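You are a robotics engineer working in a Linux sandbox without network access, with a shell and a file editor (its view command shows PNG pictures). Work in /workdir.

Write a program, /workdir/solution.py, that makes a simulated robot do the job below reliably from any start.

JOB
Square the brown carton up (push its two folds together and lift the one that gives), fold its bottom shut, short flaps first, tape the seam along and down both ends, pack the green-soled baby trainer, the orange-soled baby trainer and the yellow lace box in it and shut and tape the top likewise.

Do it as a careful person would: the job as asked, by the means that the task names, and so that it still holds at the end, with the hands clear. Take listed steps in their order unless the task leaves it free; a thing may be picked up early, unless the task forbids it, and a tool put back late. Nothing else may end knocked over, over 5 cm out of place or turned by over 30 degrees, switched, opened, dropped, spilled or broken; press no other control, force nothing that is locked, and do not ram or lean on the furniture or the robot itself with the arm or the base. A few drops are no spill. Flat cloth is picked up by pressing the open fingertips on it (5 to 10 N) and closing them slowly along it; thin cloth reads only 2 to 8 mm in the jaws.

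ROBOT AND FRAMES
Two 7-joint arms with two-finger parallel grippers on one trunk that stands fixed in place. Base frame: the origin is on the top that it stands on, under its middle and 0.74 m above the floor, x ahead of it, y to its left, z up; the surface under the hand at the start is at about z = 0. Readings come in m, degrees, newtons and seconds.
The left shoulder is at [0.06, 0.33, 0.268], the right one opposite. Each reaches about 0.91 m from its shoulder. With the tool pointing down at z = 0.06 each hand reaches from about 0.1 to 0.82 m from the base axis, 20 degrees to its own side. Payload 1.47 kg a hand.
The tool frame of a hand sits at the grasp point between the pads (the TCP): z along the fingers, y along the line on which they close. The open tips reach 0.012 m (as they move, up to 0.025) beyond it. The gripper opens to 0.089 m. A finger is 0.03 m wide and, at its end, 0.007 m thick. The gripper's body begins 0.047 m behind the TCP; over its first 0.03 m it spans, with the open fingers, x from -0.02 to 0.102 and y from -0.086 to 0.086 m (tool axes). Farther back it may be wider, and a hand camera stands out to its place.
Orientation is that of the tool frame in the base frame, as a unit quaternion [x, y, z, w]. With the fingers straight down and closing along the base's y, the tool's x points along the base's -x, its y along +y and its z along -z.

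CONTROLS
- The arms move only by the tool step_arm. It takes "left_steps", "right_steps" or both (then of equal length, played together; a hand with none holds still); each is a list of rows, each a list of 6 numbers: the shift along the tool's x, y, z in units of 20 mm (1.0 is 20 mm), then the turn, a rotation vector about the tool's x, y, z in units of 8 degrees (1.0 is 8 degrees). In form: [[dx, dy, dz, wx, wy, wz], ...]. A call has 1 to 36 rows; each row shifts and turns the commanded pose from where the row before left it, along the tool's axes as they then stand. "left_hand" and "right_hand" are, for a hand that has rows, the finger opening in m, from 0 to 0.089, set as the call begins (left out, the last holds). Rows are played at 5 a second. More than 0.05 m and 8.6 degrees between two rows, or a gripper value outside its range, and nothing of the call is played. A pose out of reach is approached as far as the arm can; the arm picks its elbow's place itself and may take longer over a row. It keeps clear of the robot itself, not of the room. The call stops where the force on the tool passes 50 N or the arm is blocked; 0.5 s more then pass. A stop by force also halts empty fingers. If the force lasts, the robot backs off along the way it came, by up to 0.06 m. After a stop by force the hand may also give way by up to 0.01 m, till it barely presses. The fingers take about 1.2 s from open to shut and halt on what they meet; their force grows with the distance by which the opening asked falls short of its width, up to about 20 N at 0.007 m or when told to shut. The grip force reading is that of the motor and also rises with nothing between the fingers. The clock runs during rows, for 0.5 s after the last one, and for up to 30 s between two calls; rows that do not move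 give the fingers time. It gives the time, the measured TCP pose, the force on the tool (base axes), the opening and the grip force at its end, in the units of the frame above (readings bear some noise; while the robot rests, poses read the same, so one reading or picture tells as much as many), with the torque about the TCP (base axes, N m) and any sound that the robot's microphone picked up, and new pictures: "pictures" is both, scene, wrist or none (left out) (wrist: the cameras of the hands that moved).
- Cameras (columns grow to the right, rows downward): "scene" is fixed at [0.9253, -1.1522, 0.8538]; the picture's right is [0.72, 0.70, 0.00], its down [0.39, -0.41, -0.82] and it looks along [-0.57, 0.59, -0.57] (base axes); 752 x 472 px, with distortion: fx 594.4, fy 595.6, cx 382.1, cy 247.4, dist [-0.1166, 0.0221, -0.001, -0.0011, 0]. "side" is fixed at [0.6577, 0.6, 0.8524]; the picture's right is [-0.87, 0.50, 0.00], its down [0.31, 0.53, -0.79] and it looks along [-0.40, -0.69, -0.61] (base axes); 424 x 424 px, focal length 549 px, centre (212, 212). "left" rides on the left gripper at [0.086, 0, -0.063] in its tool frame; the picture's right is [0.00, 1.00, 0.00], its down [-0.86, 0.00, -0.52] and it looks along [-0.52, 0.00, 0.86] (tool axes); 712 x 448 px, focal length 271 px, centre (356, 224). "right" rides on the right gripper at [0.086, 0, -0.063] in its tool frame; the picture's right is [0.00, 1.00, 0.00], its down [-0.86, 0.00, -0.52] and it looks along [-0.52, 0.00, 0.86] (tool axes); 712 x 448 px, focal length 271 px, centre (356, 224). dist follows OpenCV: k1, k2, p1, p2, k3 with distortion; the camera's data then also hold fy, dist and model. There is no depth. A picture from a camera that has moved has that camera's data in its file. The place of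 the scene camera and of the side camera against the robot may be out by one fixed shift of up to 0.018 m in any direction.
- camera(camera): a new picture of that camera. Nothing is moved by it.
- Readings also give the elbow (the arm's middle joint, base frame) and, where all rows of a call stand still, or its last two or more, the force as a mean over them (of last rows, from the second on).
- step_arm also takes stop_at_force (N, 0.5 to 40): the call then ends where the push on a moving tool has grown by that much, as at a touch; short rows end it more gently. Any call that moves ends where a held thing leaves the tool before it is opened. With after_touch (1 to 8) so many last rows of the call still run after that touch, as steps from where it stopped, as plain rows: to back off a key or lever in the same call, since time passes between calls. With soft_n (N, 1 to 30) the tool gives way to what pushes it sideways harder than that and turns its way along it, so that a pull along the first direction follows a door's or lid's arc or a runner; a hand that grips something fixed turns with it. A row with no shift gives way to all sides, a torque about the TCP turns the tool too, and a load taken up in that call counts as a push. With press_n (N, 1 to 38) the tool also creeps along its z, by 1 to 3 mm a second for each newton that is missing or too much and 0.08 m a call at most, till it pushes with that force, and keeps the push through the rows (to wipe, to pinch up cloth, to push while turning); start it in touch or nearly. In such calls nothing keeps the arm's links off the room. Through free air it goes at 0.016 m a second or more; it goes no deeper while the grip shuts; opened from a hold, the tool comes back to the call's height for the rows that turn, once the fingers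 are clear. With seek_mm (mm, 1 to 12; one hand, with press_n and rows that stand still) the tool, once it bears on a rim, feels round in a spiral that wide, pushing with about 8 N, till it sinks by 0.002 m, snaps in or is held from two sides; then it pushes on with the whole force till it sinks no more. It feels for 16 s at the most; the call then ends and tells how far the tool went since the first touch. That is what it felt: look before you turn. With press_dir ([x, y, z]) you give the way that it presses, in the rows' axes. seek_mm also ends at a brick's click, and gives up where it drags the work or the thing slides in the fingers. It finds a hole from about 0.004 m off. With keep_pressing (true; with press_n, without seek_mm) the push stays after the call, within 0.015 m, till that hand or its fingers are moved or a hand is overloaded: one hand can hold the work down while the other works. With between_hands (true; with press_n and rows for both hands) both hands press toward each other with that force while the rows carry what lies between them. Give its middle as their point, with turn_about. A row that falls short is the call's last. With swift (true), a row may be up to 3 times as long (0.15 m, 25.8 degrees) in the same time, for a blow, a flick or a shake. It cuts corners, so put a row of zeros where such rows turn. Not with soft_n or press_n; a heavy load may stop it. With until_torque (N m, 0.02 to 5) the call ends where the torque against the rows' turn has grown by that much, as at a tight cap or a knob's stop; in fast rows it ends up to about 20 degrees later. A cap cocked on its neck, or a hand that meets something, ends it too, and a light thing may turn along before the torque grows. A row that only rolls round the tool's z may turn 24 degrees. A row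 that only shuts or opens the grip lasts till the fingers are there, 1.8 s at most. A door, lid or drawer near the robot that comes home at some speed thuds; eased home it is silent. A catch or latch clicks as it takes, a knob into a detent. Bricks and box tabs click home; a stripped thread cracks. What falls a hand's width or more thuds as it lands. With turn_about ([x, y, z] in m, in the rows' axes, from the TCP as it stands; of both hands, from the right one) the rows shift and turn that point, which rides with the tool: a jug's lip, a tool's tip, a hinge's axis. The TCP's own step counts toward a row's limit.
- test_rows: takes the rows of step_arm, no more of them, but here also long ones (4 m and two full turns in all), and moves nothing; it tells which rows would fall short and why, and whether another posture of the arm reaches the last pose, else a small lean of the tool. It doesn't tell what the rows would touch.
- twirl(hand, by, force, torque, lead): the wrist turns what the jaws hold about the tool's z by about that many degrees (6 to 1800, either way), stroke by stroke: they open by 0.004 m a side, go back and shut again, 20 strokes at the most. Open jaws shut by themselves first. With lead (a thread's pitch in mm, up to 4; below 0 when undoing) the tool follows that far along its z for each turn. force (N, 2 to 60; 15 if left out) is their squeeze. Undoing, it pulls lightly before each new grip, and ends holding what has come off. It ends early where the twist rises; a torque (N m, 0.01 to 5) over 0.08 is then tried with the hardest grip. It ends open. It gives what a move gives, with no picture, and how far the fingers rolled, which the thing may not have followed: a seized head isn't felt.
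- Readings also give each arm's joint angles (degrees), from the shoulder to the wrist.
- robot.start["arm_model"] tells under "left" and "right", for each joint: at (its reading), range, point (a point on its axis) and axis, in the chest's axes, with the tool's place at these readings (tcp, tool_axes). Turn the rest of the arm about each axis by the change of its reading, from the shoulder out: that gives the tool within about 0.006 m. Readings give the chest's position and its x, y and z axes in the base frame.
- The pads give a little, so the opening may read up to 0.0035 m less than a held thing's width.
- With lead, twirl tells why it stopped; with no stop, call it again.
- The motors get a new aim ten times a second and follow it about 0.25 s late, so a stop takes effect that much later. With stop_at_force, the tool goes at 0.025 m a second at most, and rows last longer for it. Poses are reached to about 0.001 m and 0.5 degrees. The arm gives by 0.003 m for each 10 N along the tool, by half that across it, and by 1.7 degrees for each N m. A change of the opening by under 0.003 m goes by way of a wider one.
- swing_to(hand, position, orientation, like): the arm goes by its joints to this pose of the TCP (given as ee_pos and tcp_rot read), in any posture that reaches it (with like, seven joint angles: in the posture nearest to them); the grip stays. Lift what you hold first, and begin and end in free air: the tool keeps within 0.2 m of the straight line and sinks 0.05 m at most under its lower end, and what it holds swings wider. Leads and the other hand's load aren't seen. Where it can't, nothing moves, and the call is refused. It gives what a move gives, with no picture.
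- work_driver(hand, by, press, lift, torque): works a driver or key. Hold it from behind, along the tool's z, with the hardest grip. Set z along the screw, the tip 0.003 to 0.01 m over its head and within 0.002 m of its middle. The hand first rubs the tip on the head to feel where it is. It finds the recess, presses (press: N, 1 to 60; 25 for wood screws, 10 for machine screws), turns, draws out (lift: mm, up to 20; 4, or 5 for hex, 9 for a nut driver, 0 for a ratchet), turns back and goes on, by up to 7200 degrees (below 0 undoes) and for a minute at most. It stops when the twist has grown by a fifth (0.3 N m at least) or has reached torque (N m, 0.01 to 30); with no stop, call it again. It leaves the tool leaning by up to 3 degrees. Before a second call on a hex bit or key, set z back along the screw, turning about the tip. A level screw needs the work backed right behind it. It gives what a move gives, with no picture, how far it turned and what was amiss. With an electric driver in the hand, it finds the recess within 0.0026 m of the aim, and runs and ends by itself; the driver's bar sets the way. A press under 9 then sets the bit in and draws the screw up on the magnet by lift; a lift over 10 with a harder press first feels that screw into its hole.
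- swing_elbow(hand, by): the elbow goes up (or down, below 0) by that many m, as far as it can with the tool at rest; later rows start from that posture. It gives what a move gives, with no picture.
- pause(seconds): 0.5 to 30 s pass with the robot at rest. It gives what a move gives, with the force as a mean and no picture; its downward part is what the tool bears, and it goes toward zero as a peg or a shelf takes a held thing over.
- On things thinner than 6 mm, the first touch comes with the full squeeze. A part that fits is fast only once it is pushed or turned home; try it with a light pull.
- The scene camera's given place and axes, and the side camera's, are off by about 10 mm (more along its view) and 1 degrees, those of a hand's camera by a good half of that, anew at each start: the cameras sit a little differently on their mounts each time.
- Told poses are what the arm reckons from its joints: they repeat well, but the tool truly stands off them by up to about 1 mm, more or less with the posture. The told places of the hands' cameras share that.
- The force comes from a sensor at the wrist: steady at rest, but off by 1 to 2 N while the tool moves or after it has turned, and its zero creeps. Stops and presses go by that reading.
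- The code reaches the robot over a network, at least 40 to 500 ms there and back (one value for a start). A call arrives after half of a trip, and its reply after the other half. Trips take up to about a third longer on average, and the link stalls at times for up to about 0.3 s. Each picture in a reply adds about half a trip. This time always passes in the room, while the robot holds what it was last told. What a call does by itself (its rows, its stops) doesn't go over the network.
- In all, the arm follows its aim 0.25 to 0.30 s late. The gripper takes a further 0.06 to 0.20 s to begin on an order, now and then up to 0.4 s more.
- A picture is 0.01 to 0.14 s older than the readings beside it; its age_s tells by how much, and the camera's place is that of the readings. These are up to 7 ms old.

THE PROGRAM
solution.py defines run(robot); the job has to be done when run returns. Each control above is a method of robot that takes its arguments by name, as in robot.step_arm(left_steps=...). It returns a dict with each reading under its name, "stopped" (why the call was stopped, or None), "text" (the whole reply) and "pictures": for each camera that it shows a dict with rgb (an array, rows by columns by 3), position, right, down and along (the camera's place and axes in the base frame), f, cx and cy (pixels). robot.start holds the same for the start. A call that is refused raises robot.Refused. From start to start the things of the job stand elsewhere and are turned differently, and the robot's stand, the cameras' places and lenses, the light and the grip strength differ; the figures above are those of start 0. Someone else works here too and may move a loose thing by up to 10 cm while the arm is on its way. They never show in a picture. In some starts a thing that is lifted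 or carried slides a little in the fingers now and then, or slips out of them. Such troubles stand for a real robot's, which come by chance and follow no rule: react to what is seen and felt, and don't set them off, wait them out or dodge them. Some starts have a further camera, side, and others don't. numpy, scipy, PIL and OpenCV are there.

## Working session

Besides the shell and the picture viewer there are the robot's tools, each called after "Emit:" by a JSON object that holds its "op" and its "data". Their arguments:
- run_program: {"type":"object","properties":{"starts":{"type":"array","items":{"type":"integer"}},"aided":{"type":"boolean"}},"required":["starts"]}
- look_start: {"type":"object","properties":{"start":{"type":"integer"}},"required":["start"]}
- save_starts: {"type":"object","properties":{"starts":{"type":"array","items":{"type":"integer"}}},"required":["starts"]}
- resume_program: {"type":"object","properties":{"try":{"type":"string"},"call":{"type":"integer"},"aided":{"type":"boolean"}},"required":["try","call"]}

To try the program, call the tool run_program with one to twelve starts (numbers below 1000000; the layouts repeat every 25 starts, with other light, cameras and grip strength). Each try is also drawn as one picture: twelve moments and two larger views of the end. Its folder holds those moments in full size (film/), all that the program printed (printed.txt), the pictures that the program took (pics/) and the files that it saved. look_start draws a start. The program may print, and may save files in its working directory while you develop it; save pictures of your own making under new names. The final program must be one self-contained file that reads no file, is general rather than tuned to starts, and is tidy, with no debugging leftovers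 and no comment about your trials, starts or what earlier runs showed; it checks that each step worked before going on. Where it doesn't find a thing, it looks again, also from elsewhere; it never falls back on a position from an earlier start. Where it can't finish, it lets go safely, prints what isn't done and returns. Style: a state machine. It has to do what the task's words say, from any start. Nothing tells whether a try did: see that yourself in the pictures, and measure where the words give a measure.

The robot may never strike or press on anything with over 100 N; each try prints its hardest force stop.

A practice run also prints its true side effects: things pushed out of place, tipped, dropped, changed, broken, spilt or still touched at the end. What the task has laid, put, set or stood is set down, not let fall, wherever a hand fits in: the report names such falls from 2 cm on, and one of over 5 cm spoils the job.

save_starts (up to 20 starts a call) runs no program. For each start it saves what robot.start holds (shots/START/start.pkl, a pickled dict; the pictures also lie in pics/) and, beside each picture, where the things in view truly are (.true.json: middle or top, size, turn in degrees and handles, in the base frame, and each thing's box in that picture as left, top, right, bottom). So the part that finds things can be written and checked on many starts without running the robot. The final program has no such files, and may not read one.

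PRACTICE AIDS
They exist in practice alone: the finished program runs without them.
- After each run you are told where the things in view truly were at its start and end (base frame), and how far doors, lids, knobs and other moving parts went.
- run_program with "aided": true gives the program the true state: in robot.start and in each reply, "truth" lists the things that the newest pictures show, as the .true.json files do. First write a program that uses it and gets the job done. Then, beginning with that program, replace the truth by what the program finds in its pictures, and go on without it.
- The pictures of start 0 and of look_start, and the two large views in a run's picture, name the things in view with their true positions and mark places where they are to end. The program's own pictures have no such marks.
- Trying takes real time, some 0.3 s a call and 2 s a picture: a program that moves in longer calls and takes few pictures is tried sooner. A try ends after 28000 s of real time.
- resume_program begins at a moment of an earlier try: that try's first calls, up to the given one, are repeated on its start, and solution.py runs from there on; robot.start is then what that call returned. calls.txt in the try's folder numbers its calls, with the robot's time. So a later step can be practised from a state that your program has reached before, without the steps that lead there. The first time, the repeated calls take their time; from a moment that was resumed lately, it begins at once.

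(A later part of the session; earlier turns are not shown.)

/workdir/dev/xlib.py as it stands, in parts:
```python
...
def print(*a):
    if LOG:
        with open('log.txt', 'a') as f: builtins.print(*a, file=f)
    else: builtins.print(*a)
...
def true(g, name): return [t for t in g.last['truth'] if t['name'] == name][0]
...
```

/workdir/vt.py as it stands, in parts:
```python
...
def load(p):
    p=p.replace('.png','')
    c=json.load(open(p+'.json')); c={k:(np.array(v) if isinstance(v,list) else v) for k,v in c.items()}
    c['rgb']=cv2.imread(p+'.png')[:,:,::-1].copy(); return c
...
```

View /workdir/tmp/m.png

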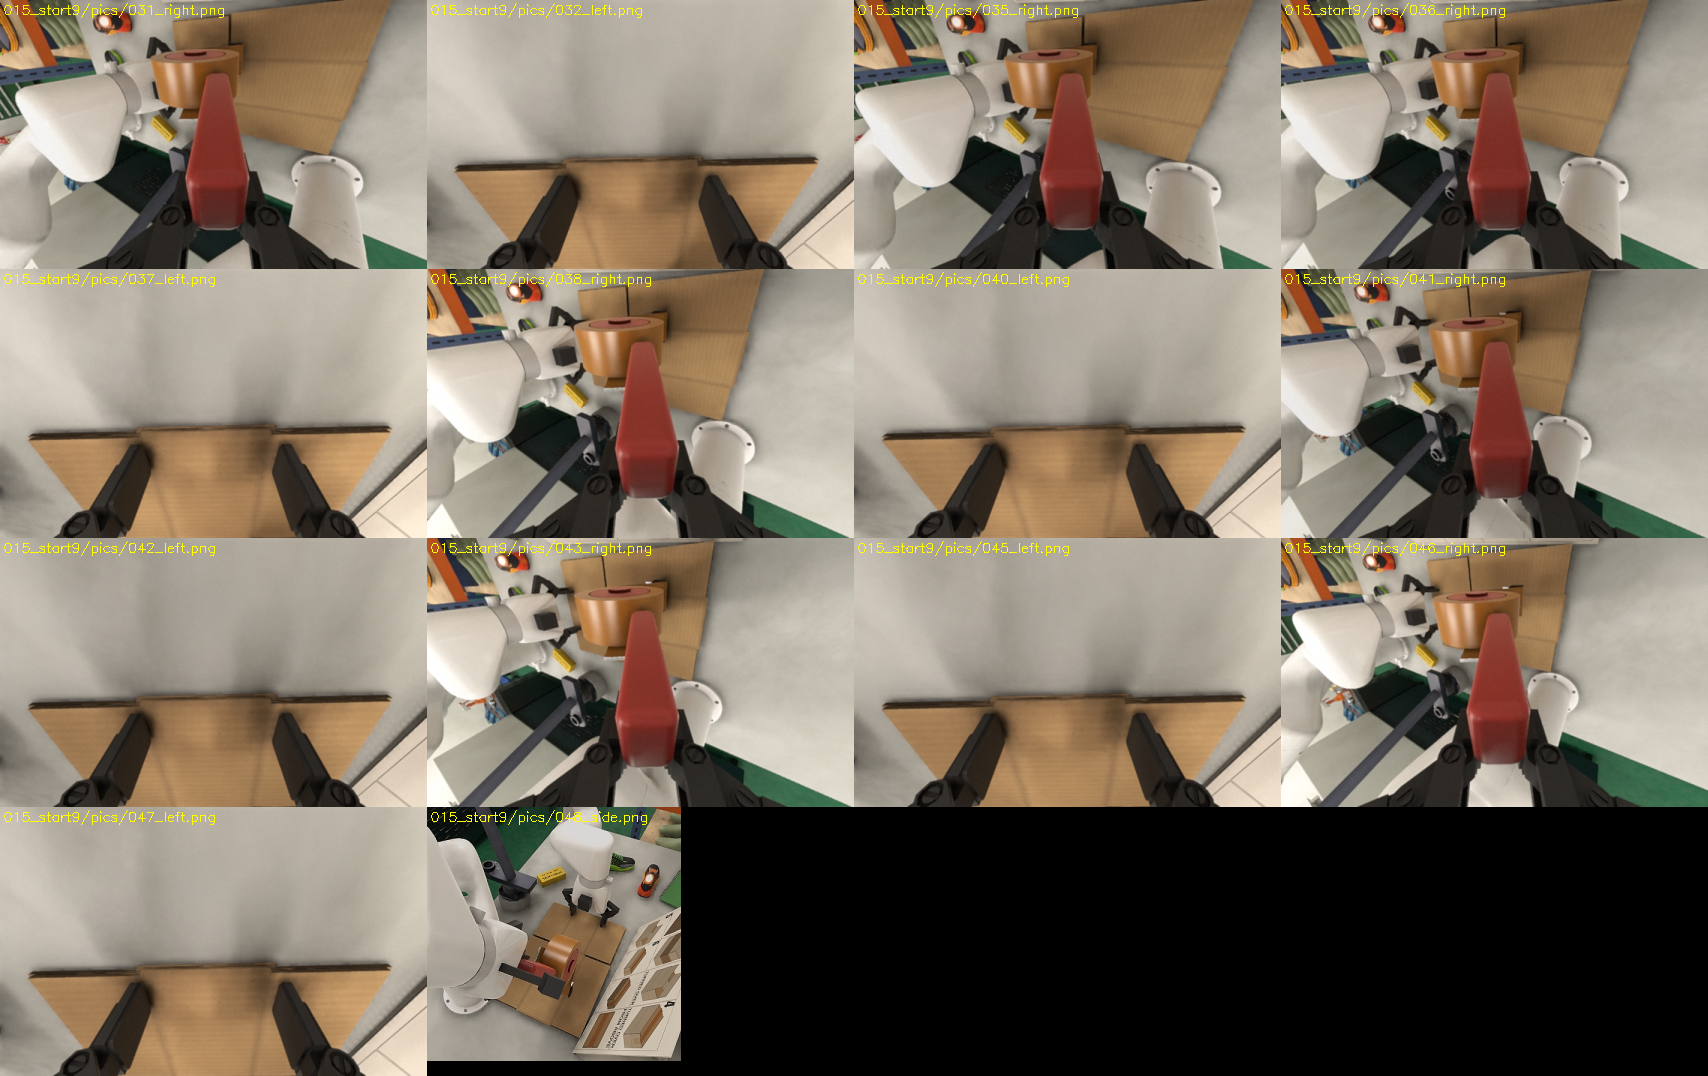

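```bash
cd /workdir && ls && ls dev runs && cat dev/xlib.py
```

```text
__pycache__
dev
last
mk
mont.py
pics
runs
shots
solution.py
start0
tmp
vt.py
dev:
e1.py
e2.py
e3.py
e4.py
e5.py
e6.py
e7.py
xlib.py

runs:
003_start9
004_start9
005_start9
006_start9
007_start9
008_start9
009_start9
010_start9
011_start9
012_start9
013_start9
014_start9
015_start9
import json, pickle, time
import numpy as np
import cv2
from scipy.spatial.transform import Rotation as Rot
np.set_printoptions(precision=4, suppress=True, linewidth=200)
A = np.array
import builtins
def print(*a):
    if LOG:
        with open('log.txt', 'a') as f: builtins.print(*a, file=f)
    else: builtins.print(*a)
LOG = False
def unit(v):
    v = A(v, float); return v / np.linalg.norm(v)
def pose(p=(0, 0, 0), R=None):
    T = np.eye(4); T[:3, 3] = p
    if R is not None: T[:3, :3] = R
    return T
def rot(axis, deg):
    if isinstance(axis, str): axis = np.eye(3)['xyz'.index(axis)]
    return Rot.from_rotvec(unit(axis) * np.radians(deg)).as_matrix()
def axes(z, x):
    z = unit(z); x = A(x, float); x = unit(x - z * (x @ z))
    return np.column_stack([x, np.cross(z, x), z])
def down(cam_deg):
    return axes([0, 0, -1], [np.cos(np.radians(cam_deg)), np.sin(np.radians(cam_deg)), 0])
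def about(point, axis, deg):
    R = rot(axis, deg); p = A(point, float)
    return pose(p - R @ p, R)
inv = np.linalg.inv
def gap(a, b):
    return np.linalg.norm(a[:3, 3] - b[:3, 3]), np.degrees(Rot.from_matrix(a[:3, :3].T @ b[:3, :3]).magnitude())
def blend(a, b, s):
    w = Rot.from_matrix(a[:3, :3].T @ b[:3, :3]).as_rotvec()
    return pose(a[:3, 3] * (1 - s) + b[:3, 3] * s, a[:3, :3] @ Rot.from_rotvec(w * s).as_matrix())
CAM = pose([0.086, 0, -0.063], np.column_stack([[0, 1, 0], unit([-0.8557, 0, -0.5175]), unit([-0.5175, 0, 0.8557])]))
def look_pose(eye, target, up):
    z = unit(A(target, float) - A(eye, float)); d = -A(up, float); d = unit(d - z * (d @ z))
    return pose(eye, np.column_stack([np.cross(d, z), d, z])) @ inv(CAM)
class Kin:
    def __init__(s, m, chest):
        s.q0 = A(m['at']); s.pt = A(m['point']) + chest; s.ax = A([unit(a) for a in m['axis']])
        s.lim = A(m['range'])
        U, _, V = np.linalg.svd(A(m['tool_axes']).T)
        s.T0 = pose(A(m['tcp']) + chest, U @ V)
        s.K = A([[[0, -a[2], a[1]], [a[2], 0, -a[0]], [-a[1], a[0], 0]] for a in s.ax]); s.KK = s.K @ s.K
    def fk(s, q):
        d = np.radians(A(q) - s.q0); R = np.eye(3); p = np.zeros(3); pts = np.empty((7, 3)); axs = np.empty((7, 3))
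        Rs = np.eye(3) + np.sin(d)[:, None, None] * s.K + (1 - np.cos(d))[:, None, None] * s.KK
        for i in range(7):
            pts[i] = R @ s.pt[i] + p; axs[i] = R @ s.ax[i]
            R = R @ Rs[i]; p = pts[i] - R @ s.pt[i]
        return pose(p, R) @ s.T0, pts, axs
    def ik(s, T, q, it=60):
        q = A(q, float)
        for _ in range(it):
            C, pts, axs = s.fk(q)
            e = np.r_[T[:3, 3] - C[:3, 3], 0.3 * Rot.from_matrix(T[:3, :3] @ C[:3, :3].T).as_rotvec()]
            if np.linalg.norm(e) < 3e-4: return q, True
            J = np.vstack([np.cross(axs, C[:3, 3] - pts).T, 0.3 * axs.T])
            for k in range(2):
                dq = np.degrees(J.T @ np.linalg.solve(J @ J.T + 1e-4 * np.eye(6), e))
                bad = ((q <= s.lim[:, 0] + 1) & (dq < 0)) | ((q >= s.lim[:, 1] - 1) & (dq > 0))
                if not bad.any(): break
                J[:, bad] = 0
            q = np.clip(q + dq * min(1, 20 / (np.abs(dq).max() + 1e-9)), s.lim[:, 0] + 1, s.lim[:, 1] - 1)
        return q, False
class Rig:
    def __init__(s, robot):
        s.r = robot; s.last = robot.start; s.n = 0; s.truth = {}; s.cmd = {h: s.at(h) for h in ('left', 'right')}
        s.note(robot.start)
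        global LOG; LOG = True
    def note(s, rep):
        if 'left_ee_pos' in rep: s.last = rep
        for t in rep.get('truth', []) or []: s.truth[t['name']] = t
        return rep
    def at(s, h):
        return pose(s.last[h + '_ee_pos'], Rot.from_quat(s.last[h + '_tcp_rot']).as_matrix())
    def q(s, h): return A(s.last[h + '_joint angles'])
    def F(s, h): return A(s.last[h + '_ft_force'])
    def show(s, tag, hs=('left', 'right')):
        L = s.last
        extra = [l for l in L['text'].split('\n') if not l.startswith(('left_', 'right_', 'chest', 'time', 'hardest press', 'stops so far', 'stopped in')) and 'joints allow' not in l]
        print(f"[{s.n}] {tag} t={L['time']}", *[f"| {h[0]} p={A(L[h+'_ee_pos'])} F={L[h+'_ft_force']} M={L[h+'_torque']} w={L[h+'_width']} g={L[h+'_finger_force']}" for h in hs], 'STOP:' + str(L['stopped']) if L['stopped'] else '', ' / '.join(extra)[:300])
    def rows(s, cur, path):
        out = []
        for T in path:
            D = inv(cur) @ T
            out.append([float(v) for v in np.r_[D[:3, 3] / 0.02, np.degrees(Rot.from_matrix(D[:3, :3]).as_rotvec()) / 8]])
            cur = T
        return out
    def move(s, left=None, right=None, step=0.03, turn=7.5, lw=None, rw=None, hold=0, tag='', **kw):
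        way = {h: ([w] if isinstance(w, np.ndarray) and w.ndim == 2 else list(w)) for h, w in (('left', left), ('right', right)) if w is not None}
        cur = {h: s.cmd[h] for h in way}; path = {h: [] for h in way}
        for i in range(max(len(w) for w in way.values())):
            nxt = {h: w[min(i, len(w) - 1)] for h, w in way.items()}
            n = max(1, *[int(np.ceil(max(gap(cur[h], nxt[h])[0] / step, gap(cur[h], nxt[h])[1] / turn))) for h in way])
            for h in way: path[h] += [blend(cur[h], nxt[h], (k + 1) / n) for k in range(n)]
            cur = nxt
        for h in way: path[h] += [path[h][-1]] * hold
        N = len(next(iter(path.values())))
        for i in range(0, N, 36):
            a = dict(kw)
            if i + 36 < N: a.pop('pictures', None)
            for h in way: a[h + '_steps'] = s.rows(s.cmd[h], path[h][i:i + 36])
            if lw is not None: a['left_hand'] = lw
            if rw is not None: a['right_hand'] = rw
            rep = s.note(s.r.step_arm(**a)); s.n += 1
            s.show(tag, way)
            bad = rep['stopped'] or 'out of reach' in rep['text']
            for h in way: s.cmd[h] = s.at(h) if bad or 'press_n' in kw or 'soft_n' in kw else path[h][i:i + 36][-1]
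            if bad: break
        return rep
    def go(s, h, w, width=None, **kw):
        return s.move(**{h: w, h[0] + 'w': width}, **kw)
    def grip(s, h, w, **kw):
        return s.go(h, s.cmd[h], w, tag='grip', **kw)
    def shift(s, h, d, **kw):
        return s.go(h, pose(d) @ s.cmd[h], **kw)
    def swing(s, h, T, like=None):
        a = dict(hand=h, position=[float(v) for v in T[:3, 3]], orientation=[float(v) for v in Rot.from_matrix(T[:3, :3]).as_quat()])
        if like is not None: a['like'] = [float(v) for v in like]
        rep = s.note(s.r.swing_to(**a)); s.n += 1; s.show('swing', [h]); s.cmd[h] = T; return rep
    def cam(s, c):
        rep = s.note(s.r.camera(camera=c)); s.n += 1
        return rep['pictures'][c]
    def state(s, cams=('scene',)):
        s.truth = {}
        for c in cams: s.cam(c)
        o = []
        for n, t in s.truth.items():
            if 'now' in t: o.append(f"{''.join(w[0] for w in n.split()[2:])}={t['now']:.0f}")
        print('   TRUTH', *sorted(o), *[f"| {n[:9]} {t.get('centre', t.get('top'))} y{t['yaw']} t{t.get('tilt')}" for n, t in s.truth.items() if n in ('brown carton', 'red tape gun', 'brown carton inside')])
def arm_caps(kin, q):
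    T, p, a = kin.fk(q)
    up = unit(p[2] - p[1]); fa = a[4] * np.sign(a[4] @ (p[4] - p[3])); z = T[:3, 2]
    b = p[0] * [1, 1, 0]; a = a * -np.sign(b[1])
    k = p[4] - 0.3425 * fa
    return [(b, p[0], 0.05), (p[0], p[0] + 0.07 * a[1], 0.05), (p[0] + 0.075 * a[1], p[0] + 0.075 * a[1] + 0.11 * up, 0.046),
            (p[0] + 0.07 * a[1] + 0.11 * up, p[0] + 0.15 * up, 0.046), (p[0] + 0.15 * up, p[0] + 0.21 * up, 0.046), (p[0] + 0.21 * up, p[3], 0.046),
            (p[3], p[3] - 0.065 * a[3], 0.046), (p[3] - 0.065 * a[3], k - 0.06 * a[3] + 0.07 * fa, 0.042), (k - 0.06 * a[3] + 0.07 * fa, k + 0.13 * fa, 0.042),
            (k + 0.13 * fa, k + 0.23 * fa, 0.042), (k + 0.23 * fa, k + 0.28 * fa + 0.05 * a[5], 0.04), (k + 0.28 * fa + 0.05 * a[5], p[4] + 0.05 * a[5], 0.04),
            (p[4] + 0.05 * a[5], p[4], 0.042), (p[4], p[6] - 0.085 * z, 0.042), (p[6] - 0.085 * z, p[6] + 0.03 * z, 0.042)]
def posture(g, h, T, q3=0):
    kin = KINS[h]; s = 1 if h == 'right' else -1
    w = T[:3, 3] - 0.247 * T[:3, 2] - kin.pt[0]
    az = np.degrees(np.arctan2(w[1], w[0])) * s
    best = None
    for q7 in (-120, 0, 120):
        for d3 in (0, -50, 50):
            for q5, q6 in ((0, 40), (90, 40), (-90, 40), (0, -40)):
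                q, ok = kin.ik(T, [az - q3 - d3, -15, q3 + d3, 140, q5, q6, q7])
                if not ok: continue
                mid = kin.lim.mean(1); half = (kin.lim[:, 1] - kin.lim[:, 0]) / 2
                c = (((q - mid) / half) ** 4).sum() + ((q[2] - q3) / 100) ** 2
                if best is None or c < best[0]: best = (c, q)
def swing(g, h, T, q3=0):
    q = posture(g, h, T, q3); print('   like', q)
    g.swing(h, T, q); print('   got ', g.q(h))
def model(s):
    return dict(at=[0] * 7, range=[[-175, 175], [-116, 118], [-175, 175], [-3, 181], [-175, 175], [-95, 178], [-175, 175]],
        point=[[x, -0.33 * s, z] for x, z in ((.06, .268), (.06, .268), (.06, .561), (.1125, .561), (.035, .9035), (.035, .9035), (-.041, 1.0005))],
        axis=[[0, 0, s], [0, 1, 0]] * 3 + [[0, 0, s]], tcp=[-.041, -0.33 * s, 1.1504], tool_axes=[[-1, 0, 0], [0, -1, 0], [0, 0, 1]])
KINS = {'right': Kin(model(1), 0), 'left': Kin(model(-1), 0)}
def pt(T, *p): return (T @ np.r_[A(p).ravel(), 1])[:3]
def up(T, z): return pose([0, 0, z]) @ T
def tip(p, R, d=0.025): return pose(A(p) - d * R[:, 2], R)
def brief(g, tag=''):
    L = g.last; o = []
    th = {t['name']: t for t in L.get('truth', [])}
    for n, t in th.items():
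        if 'now' in t and n not in ('brown carton right wall', 'brown carton back wall'): o.append(f"{''.join(w[0] for w in n.split()[2:])}={t['now']:.0f}")
    c = th.get('brown carton')
    f = lambda v, k=1: ','.join(f'{x * k:.1f}' for x in v)
    print(f"[{g.n}] {tag}", *[f"| {h[0]} {f(L[h+'_ee_pos'], 1000)} F {f(L[h+'_ft_force'])}" for h in ('left', 'right')], '|', *sorted(x for x in o if x[-2:] not in ('=0', '-0')), c and f"{c['centre']} y{c['yaw']} t{c['tilt']}", 'STOP' if L['stopped'] else '')
def true(g, name): return [t for t in g.last['truth'] if t['name'] == name][0]
def take_gun(g, G, gx=-0.118, cam=0):
    H = G @ pose([gx, -0.012, 0.034], down(cam))
    g.grip('right', 0.05)
    swing(g, 'right', up(H, 0.25))
    g.go('right', H, hold=2); print(g.q('right'))
    g.grip('right', 0)
    path = []
    for a in range(5, 91, 5):
        p = pt(about([0.151, 0, 0], 'y', a), gx, -0.012, 0.029)
        path.append(G @ pose(p + [0, 0, 0.005 + 0.002], down(cam)))
    g.go('right', path, step=0.015, hold=3); print(true(g, 'red tape gun'), g.q('right'))
    g.shift('right', [0, 0, 0.05], step=0.01, hold=4, pictures='wrist'); print(true(g, 'red tape gun'))
def gun_pose(roller, travel, lean, L=0.262, off=-0.032):
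    """tool pose: roller centre at roller, travel direction, handle leaning toward travel."""
    t = unit(travel); l = np.radians(lean); z = -(np.sin(l) * t + np.cos(l) * A([0, 0, 1.0]))
    gy = -np.cos(l) * t + np.sin(l) * A([0, 0, 1.0])
    y = -gy
    return pose(A(roller) - L * z - off * gy, np.column_stack([np.cross(y, z), y, z]))
```

```bash
cd /workdir && cat mk last vt.py mont.py; cat dev/e4.py; ls dev/*.py | tail -3 | xargs tail -n 80
```

```text
#!/bin/bash
cd /workdir; cat dev/xlib.py $(for a in "$@"; do echo dev/$a.py; done) > solution.py; python3 -m py_compile solution.py
#!/bin/bash
# usage: last [scale] [cols] [pattern]  : log of newest run and montage of its pictures
cd /workdir; d=$(ls -d runs/* | tail -1); echo $d; cut -c1-${W:-230} $d/log.txt | tail -${N:-60}
python3 mont.py tmp/m.png ${2:-3} ${1:-0.7} $(ls $d/pics/*${3}.png | grep -v /000_ | tail -${P:-12})
import json, numpy as np, cv2, glob
exec(open('/workdir/dev/xlib.py').read())
def load(p):
    p=p.replace('.png','')
    c=json.load(open(p+'.json')); c={k:(np.array(v) if isinstance(v,list) else v) for k,v in c.items()}
    c['rgb']=cv2.imread(p+'.png')[:,:,::-1].copy(); return c
def proj(c,P):
    d=np.asarray(P,float)-c['position']; z=d@c['along']; x=d@c['right']/z; y=d@c['down']/z
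    if 'dist' in c:
        k1,k2,p1,p2,k3=c['dist']; r=x*x+y*y; s=1+k1*r+k2*r*r+k3*r**3
        x,y=x*s+2*p1*x*y+p2*(r+2*x*x), y*s+p1*(r+2*y*y)+2*p2*x*y
    u=np.where(z>0,c['cx']+c['f']*x,-1e4); v=np.where(z>0,c['cy']+c.get('fy',c['f'])*y,-1e4)
    return np.stack([u,v],-1)-0.5
def ortho(c,T,xr,yr,res,grid=0.02):
    xs=np.arange(xr[0],xr[1],res); ys=np.arange(yr[1],yr[0],-res)
    X,Y=np.meshgrid(xs,ys); P=T[:3,3]+X[...,None]*T[:3,0]+Y[...,None]*T[:3,1]
    uv=proj(c,P).astype(np.float32)
    im=cv2.remap(c['rgb'],uv[...,0],uv[...,1],cv2.INTER_CUBIC)[:,:,::-1].copy()
    if grid:
        gx=np.arange(np.ceil(xr[0]/grid),xr[1]/grid)*grid; gy=np.arange(np.ceil(yr[0]/grid),yr[1]/grid)*grid
        for x in gx:
            u=int(round((x-xr[0])/res)); cv2.putText(im,f'{x*1000:.0f}',(u-10,10),0,0.35,(255,0,0),1)
            for y in gy:
                v=int(round((yr[1]-y)/res)); cv2.drawMarker(im,(u,v),(255,255,0),cv2.MARKER_CROSS,5,1)
        for y in gy:
            v=int(round((yr[1]-y)/res)); cv2.putText(im,f'{y*1000:.0f}',(0,v+4),0,0.35,(255,0,0),1)
    return im
def ray(c,u,v):
    return unit(c['along']+(u+0.5-c['cx'])/c['f']*c['right']+(v+0.5-c['cy'])/c.get('fy',c['f'])*c['down'])
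def hit(c,u,v,z=0):
    r=ray(c,u,v); return c['position']+r*(z-c['position'][2])/r[2]
def tri(obs):
    M=np.zeros((3,3)); b=np.zeros(3)
    for c,u,v in obs:
        r=ray(c,u,v); N=np.eye(3)-np.outer(r,r); M+=N; b+=N@c['position']
    return np.linalg.solve(M,b)
def draw_caps(im,c,caps,col=(0,0,255),sc=1):
    m=np.zeros(im.shape[:2],np.uint8)
    for a,b,r in caps:
        for s in np.linspace(0,1,12):
            p=a*(1-s)+b*s; d=unit(p-c['position']); R=axes(d,[0.3,0.2,1])
            if (p-c['position'])@c['along']<0.05: continue
            t=np.linspace(0,6.28,24); P=p+r*(np.outer(np.cos(t),R[:,0])+np.outer(np.sin(t),R[:,1]))
            cv2.fillConvexPoly(m,(proj(c,P)*sc).astype(np.int32),1)
    cs,_=cv2.findContours(m,cv2.RETR_LIST,cv2.CHAIN_APPROX_NONE); cv2.drawContours(im,cs,-1,col,1)
S0=pickle.load(open('/workdir/shots/9/start.pkl','rb'))
KIN={h:Kin(S0['arm_model'][h],A(S0['chest position'])) for h in ('left','right')}
import sys, cv2, numpy as np
def mont(files, cols, out, scale=1.0, label=True):
    ims=[]
    for f in files:
        im=cv2.imread(f)
        if scale!=1: im=cv2.resize(im,None,fx=scale,fy=scale,interpolation=cv2.INTER_AREA if scale<1 else cv2.INTER_CUBIC)
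        if label: cv2.putText(im,'/'.join(f.split('/')[-3:])[-40:],(3,14),0,0.45,(0,255,255),1)
        ims.append(im)
    h=max(i.shape[0] for i in ims); w=max(i.shape[1] for i in ims)
    rows=(len(ims)+cols-1)//cols
    M=np.zeros((rows*h,cols*w,3),np.uint8)
    for k,i in enumerate(ims):
        M[k//cols*h:k//cols*h+i.shape[0],k%cols*w:k%cols*w+i.shape[1]]=i
    cv2.imwrite(out,M)
if __name__=='__main__':
    mont(sys.argv[4:],int(sys.argv[2]),sys.argv[1],float(sys.argv[3]))
def run(robot):
    g = Rig(robot)
    C = pose([0.243, -0.01, 0], rot('z', -90))
    LA = C @ tip([-0.125, 0, 0.0005], down(180), 0.024)
    g.go('left', pose([0.24, 0.1, 0.2], down(0)), 0.03)
    g.go('left', up(LA, 0.2)); print(g.q('left'))
    g.go('left', up(LA, 0.01))
    g.go('left', LA, step=0.003)
    RB = lambda a, d=0: C @ tip([0.11 + 0.15 * np.cos(np.radians(a)) + 0.015 + d, 0, 0.15 * np.sin(np.radians(a)) - 0.004], down(0), 0.024)
    g.grip('right', 0.03)
    swing(g, 'right', up(RB(2, 0.06), 0.3))
    g.go('right', RB(2, 0.06))
    g.go('right', RB(2, 0.004), step=0.01)
    g.show = lambda *a: None
    g.cam('side'); g.cam('left')
    ang = lambda: [t['now'] for t in g.last['truth'] if t['name'] == 'brown carton left wall'][0]
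    for k in range(14):
        d = - k * 0.003
        g.go('right', RB(2, d), hold=2); brief(g, ang())
        if g.F('right')[1] < -38 or ang() > 8: break
    for a in [2.5, 3, 3.5, 4, 5, 6, 8, 10, 13, 16, 20, 25, 30]:
        g.go('right', RB(a, d), step=0.004, hold=4); brief(g, (a, ang()))
        if g.F('right')[1] < -45: break
    g.cam('left'); g.cam('right')
==> dev/e6.py <==
def run(robot):
    g = Rig(robot)
    sh = g.show; g.show = lambda *a: sh(*a) if g.last['stopped'] or 'reach' in g.last['text'] else None
    g.cam('side'); g.cam('left')
    for k in range(6):
        g.shift('right', [0, -0.022, 0.004], step=0.004); brief(g, 'rel')
    g.note(robot.pause(seconds=10)); brief(g, 'later')
    g.shift('right', [0, -0.03, 0], step=0.004); brief(g, 'rel')
    g.shift('right', [0, -0.03, 0.15]); brief(g, 'rel')
    G = pose([0.241, -0.545, 0], rot('z', 13))
    H = G @ pose([-0.05, -0.012, 0.032], down(180))
    g.grip('right', 0.05)
    g.show = sh
    swing(g, 'right', up(H, 0.2))
    g.go('right', H, pictures='wrist', hold=4); print(g.q('right'))
    g.grip('right', 0)
    g.go('right', up(H, 0.05), step=0.005, hold=5, pictures='wrist'); print(true(g, 'red tape gun'))
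    g.note(robot.pause(seconds=10)); g.show('later'); print(true(g, 'red tape gun')); brief(g)
    g.cam('side')

==> dev/e7.py <==
def run(robot):
    g = Rig(robot)
    G = pose([0.241, -0.545, 0], rot('z', 13))
    g.go('right', pose([0.3, -0.45, 0.33], down(180)), pictures='both')
    take_gun(g, G)
    g.go('left', pose([0.24, 0.1, 0.2], down(-90)), 0.089)
    L = pose([0.24, 0.03, 0.022], down(90.1))
    g.go('left', [pose([0.24, 0.1, 0.2], down(0)), up(L, 0.2), up(L, 0.01)])
    g.go('left', up(L, -0.01), step=0.002, stop_at_force=12)
    g.go('right', gun_pose([0.25, -0.35, 0.15], [0, -1, 0], 20)); print(g.q('right'))
    g.go('right', gun_pose([0.245, -0.12, 0.045], [0, -1, 0], 30), hold=4, pictures='wrist'); print(g.q('right'))
    g.cam('left')
    g.shift('right', [0, 0, -0.05], step=0.002, stop_at_force=4)
    g.shift('right', [0, 0, -0.003], hold=4, pictures='wrist')
    for k in range(4):
        g.shift('right', [0, -0.03, 0], step=0.005, hold=3, pictures='wrist'); g.cam('left')
    g.shift('right', [0, 0, 0.04], step=0.005, hold=3, pictures='wrist'); g.cam('left'); g.cam('side')

==> dev/xlib.py <==
    def grip(s, h, w, **kw):
        return s.go(h, s.cmd[h], w, tag='grip', **kw)
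    def shift(s, h, d, **kw):
        return s.go(h, pose(d) @ s.cmd[h], **kw)
    def swing(s, h, T, like=None):
        a = dict(hand=h, position=[float(v) for v in T[:3, 3]], orientation=[float(v) for v in Rot.from_matrix(T[:3, :3]).as_quat()])
        if like is not None: a['like'] = [float(v) for v in like]
        rep = s.note(s.r.swing_to(**a)); s.n += 1; s.show('swing', [h]); s.cmd[h] = T; return rep
    def cam(s, c):
        rep = s.note(s.r.camera(camera=c)); s.n += 1
        return rep['pictures'][c]
    def state(s, cams=('scene',)):
        s.truth = {}
        for c in cams: s.cam(c)
        o = []
        for n, t in s.truth.items():
            if 'now' in t: o.append(f"{''.join(w[0] for w in n.split()[2:])}={t['now']:.0f}")
        print('   TRUTH', *sorted(o), *[f"| {n[:9]} {t.get('centre', t.get('top'))} y{t['yaw']} t{t.get('tilt')}" for n, t in s.truth.items() if n in ('brown carton', 'red tape gun', 'brown carton inside')])
def arm_caps(kin, q):
    T, p, a = kin.fk(q)
    up = unit(p[2] - p[1]); fa = a[4] * np.sign(a[4] @ (p[4] - p[3])); z = T[:3, 2]
    b = p[0] * [1, 1, 0]; a = a * -np.sign(b[1])
    k = p[4] - 0.3425 * fa
    return [(b, p[0], 0.05), (p[0], p[0] + 0.07 * a[1], 0.05), (p[0] + 0.075 * a[1], p[0] + 0.075 * a[1] + 0.11 * up, 0.046),
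            (p[0] + 0.07 * a[1] + 0.11 * up, p[0] + 0.15 * up, 0.046), (p[0] + 0.15 * up, p[0] + 0.21 * up, 0.046), (p[0] + 0.21 * up, p[3], 0.046),
            (p[3], p[3] - 0.065 * a[3], 0.046), (p[3] - 0.065 * a[3], k - 0.06 * a[3] + 0.07 * fa, 0.042), (k - 0.06 * a[3] + 0.07 * fa, k + 0.13 * fa, 0.042),
            (k + 0.13 * fa, k + 0.23 * fa, 0.042), (k + 0.23 * fa, k + 0.28 * fa + 0.05 * a[5], 0.04), (k + 0.28 * fa + 0.05 * a[5], p[4] + 0.05 * a[5], 0.04),
            (p[4] + 0.05 * a[5], p[4], 0.042), (p[4], p[6] - 0.085 * z, 0.042), (p[6] - 0.085 * z, p[6] + 0.03 * z, 0.042)]
def posture(g, h, T, q3=0):
    kin = KINS[h]; s = 1 if h == 'right' else -1
    w = T[:3, 3] - 0.247 * T[:3, 2] - kin.pt[0]
    az = np.degrees(np.arctan2(w[1], w[0])) * s
    best = None
    for q7 in (-120, 0, 120):
        for d3 in (0, -50, 50):
            for q5, q6 in ((0, 40), (90, 40), (-90, 40), (0, -40)):
                q, ok = kin.ik(T, [az - q3 - d3, -15, q3 + d3, 140, q5, q6, q7])
                if not ok: continue
                mid = kin.lim.mean(1); half = (kin.lim[:, 1] - kin.lim[:, 0]) / 2
                c = (((q - mid) / half) ** 4).sum() + ((q[2] - q3) / 100) ** 2
                if best is None or c < best[0]: best = (c, q)
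def swing(g, h, T, q3=0):
    q = posture(g, h, T, q3); print('   like', q)
    g.swing(h, T, q); print('   got ', g.q(h))
def model(s):
    return dict(at=[0] * 7, range=[[-175, 175], [-116, 118], [-175, 175], [-3, 181], [-175, 175], [-95, 178], [-175, 175]],
        point=[[x, -0.33 * s, z] for x, z in ((.06, .268), (.06, .268), (.06, .561), (.1125, .561), (.035, .9035), (.035, .9035), (-.041, 1.0005))],
        axis=[[0, 0, s], [0, 1, 0]] * 3 + [[0, 0, s]], tcp=[-.041, -0.33 * s, 1.1504], tool_axes=[[-1, 0, 0], [0, -1, 0], [0, 0, 1]])
KINS = {'right': Kin(model(1), 0), 'left': Kin(model(-1), 0)}
def pt(T, *p): return (T @ np.r_[A(p).ravel(), 1])[:3]
def up(T, z): return pose([0, 0, z]) @ T
def tip(p, R, d=0.025): return pose(A(p) - d * R[:, 2], R)
def brief(g, tag=''):
    L = g.last; o = []
    th = {t['name']: t for t in L.get('truth', [])}
    for n, t in th.items():
        if 'now' in t and n not in ('brown carton right wall', 'brown carton back wall'): o.append(f"{''.join(w[0] for w in n.split()[2:])}={t['now']:.0f}")
    c = th.get('brown carton')
    f = lambda v, k=1: ','.join(f'{x * k:.1f}' for x in v)
    print(f"[{g.n}] {tag}", *[f"| {h[0]} {f(L[h+'_ee_pos'], 1000)} F {f(L[h+'_ft_force'])}" for h in ('left', 'right')], '|', *sorted(x for x in o if x[-2:] not in ('=0', '-0')), c and f"{c['centre']} y{c['yaw']} t{c['tilt']}", 'STOP' if L['stopped'] else '')
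def true(g, name): return [t for t in g.last['truth'] if t['name'] == name][0]
def take_gun(g, G, gx=-0.118, cam=0):
    H = G @ pose([gx, -0.012, 0.034], down(cam))
    g.grip('right', 0.05)
    swing(g, 'right', up(H, 0.25))
    g.go('right', H, hold=2); print(g.q('right'))
    g.grip('right', 0)
    path = []
    for a in range(5, 91, 5):
        p = pt(about([0.151, 0, 0], 'y', a), gx, -0.012, 0.029)
        path.append(G @ pose(p + [0, 0, 0.005 + 0.002], down(cam)))
    g.go('right', path, step=0.015, hold=3); print(true(g, 'red tape gun'), g.q('right'))
    g.shift('right', [0, 0, 0.05], step=0.01, hold=4, pictures='wrist'); print(true(g, 'red tape gun'))
def gun_pose(roller, travel, lean, L=0.262, off=-0.032):
    """tool pose: roller centre at roller, travel direction, handle leaning toward travel."""
    t = unit(travel); l = np.radians(lean); z = -(np.sin(l) * t + np.cos(l) * A([0, 0, 1.0]))
    gy = -np.cos(l) * t + np.sin(l) * A([0, 0, 1.0])
    y = -gy
    return pose(A(roller) - L * z - off * gy, np.column_stack([np.cross(y, z), y, z]))
```

View /workdir/start0/pics/000_scene.png

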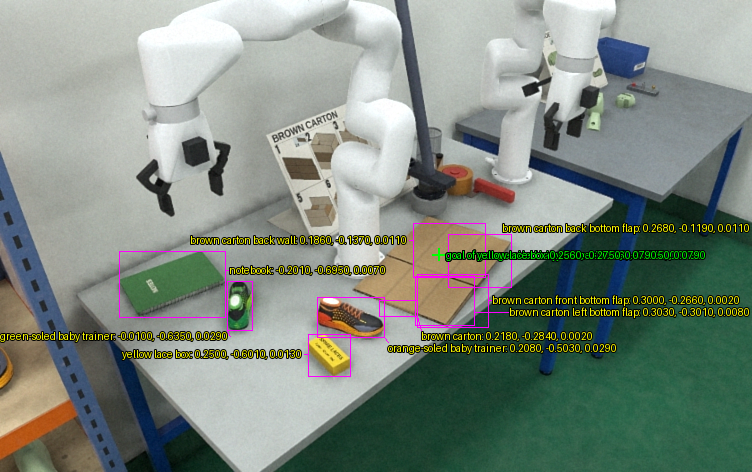

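```bash
cd /workdir && ls tmp runs/015_start9 runs/015_start9/pics | head -120; cat runs/015_start9/calls.txt | cut -c1-150; cat runs/015_start9/printed.txt | tail -20; python3 -c "
import json
for t in json.load(open('shots/9/pics/000_scene.true.json')): print(t)
" | cut -c1-400
```

```text
runs/015_start9:
calls.txt
film
film.png
log.txt
pics
printed.txt
solution.py

runs/015_start9/pics:
014_right.json
014_right.png
014_scene.json
014_scene.png
023_right.json
023_right.png
031_right.json
031_right.png
032_left.json
032_left.png
035_right.json
035_right.png
036_right.json
036_right.png
037_left.json
037_left.png
038_right.json
038_right.png
040_left.json
040_left.png
041_right.json
041_right.png
042_left.json
042_left.png
043_right.json
043_right.png
045_left.json
045_left.png
046_right.json
046_right.png
047_left.json
047_left.png
048_side.json
048_side.png

tmp:
a.png
m.png
m2.png
1 2.7 s step_arm
2 6.7 s swing_to
3 9.3 s step_arm
4 11.7 s step_arm
5 13.9 s step_arm
6 17.3 s step_arm
7 18.7 s step_arm
8 23.8 s step_arm
9 25.8 s step_arm
10 27.7 s step_arm
11 30.9 s swing_to
12 33.9 s step_arm
13 35.5 s step_arm
14 43.5 s step_arm
15 44.9 s step_arm
16 47.5 s step_arm
17 51.1 s step_arm
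18 58.5 s step_arm
19 61.4 s step_arm
20 63.8 s step_arm
21 67.0 s step_arm
22 67.4 s camera
23 70.4 s step_arm
24 72.2 s step_arm
25 75.0 s step_arm
26 75.4 s camera
27 78.4 s step_arm
28 78.8 s camera
29 81.8 s step_arm
30 82.2 s camera
31 85.1 s step_arm
32 85.5 s camera
33 88.7 s step_arm
34 89.1 s camera
35 89.5 s camera
time_s
things
```

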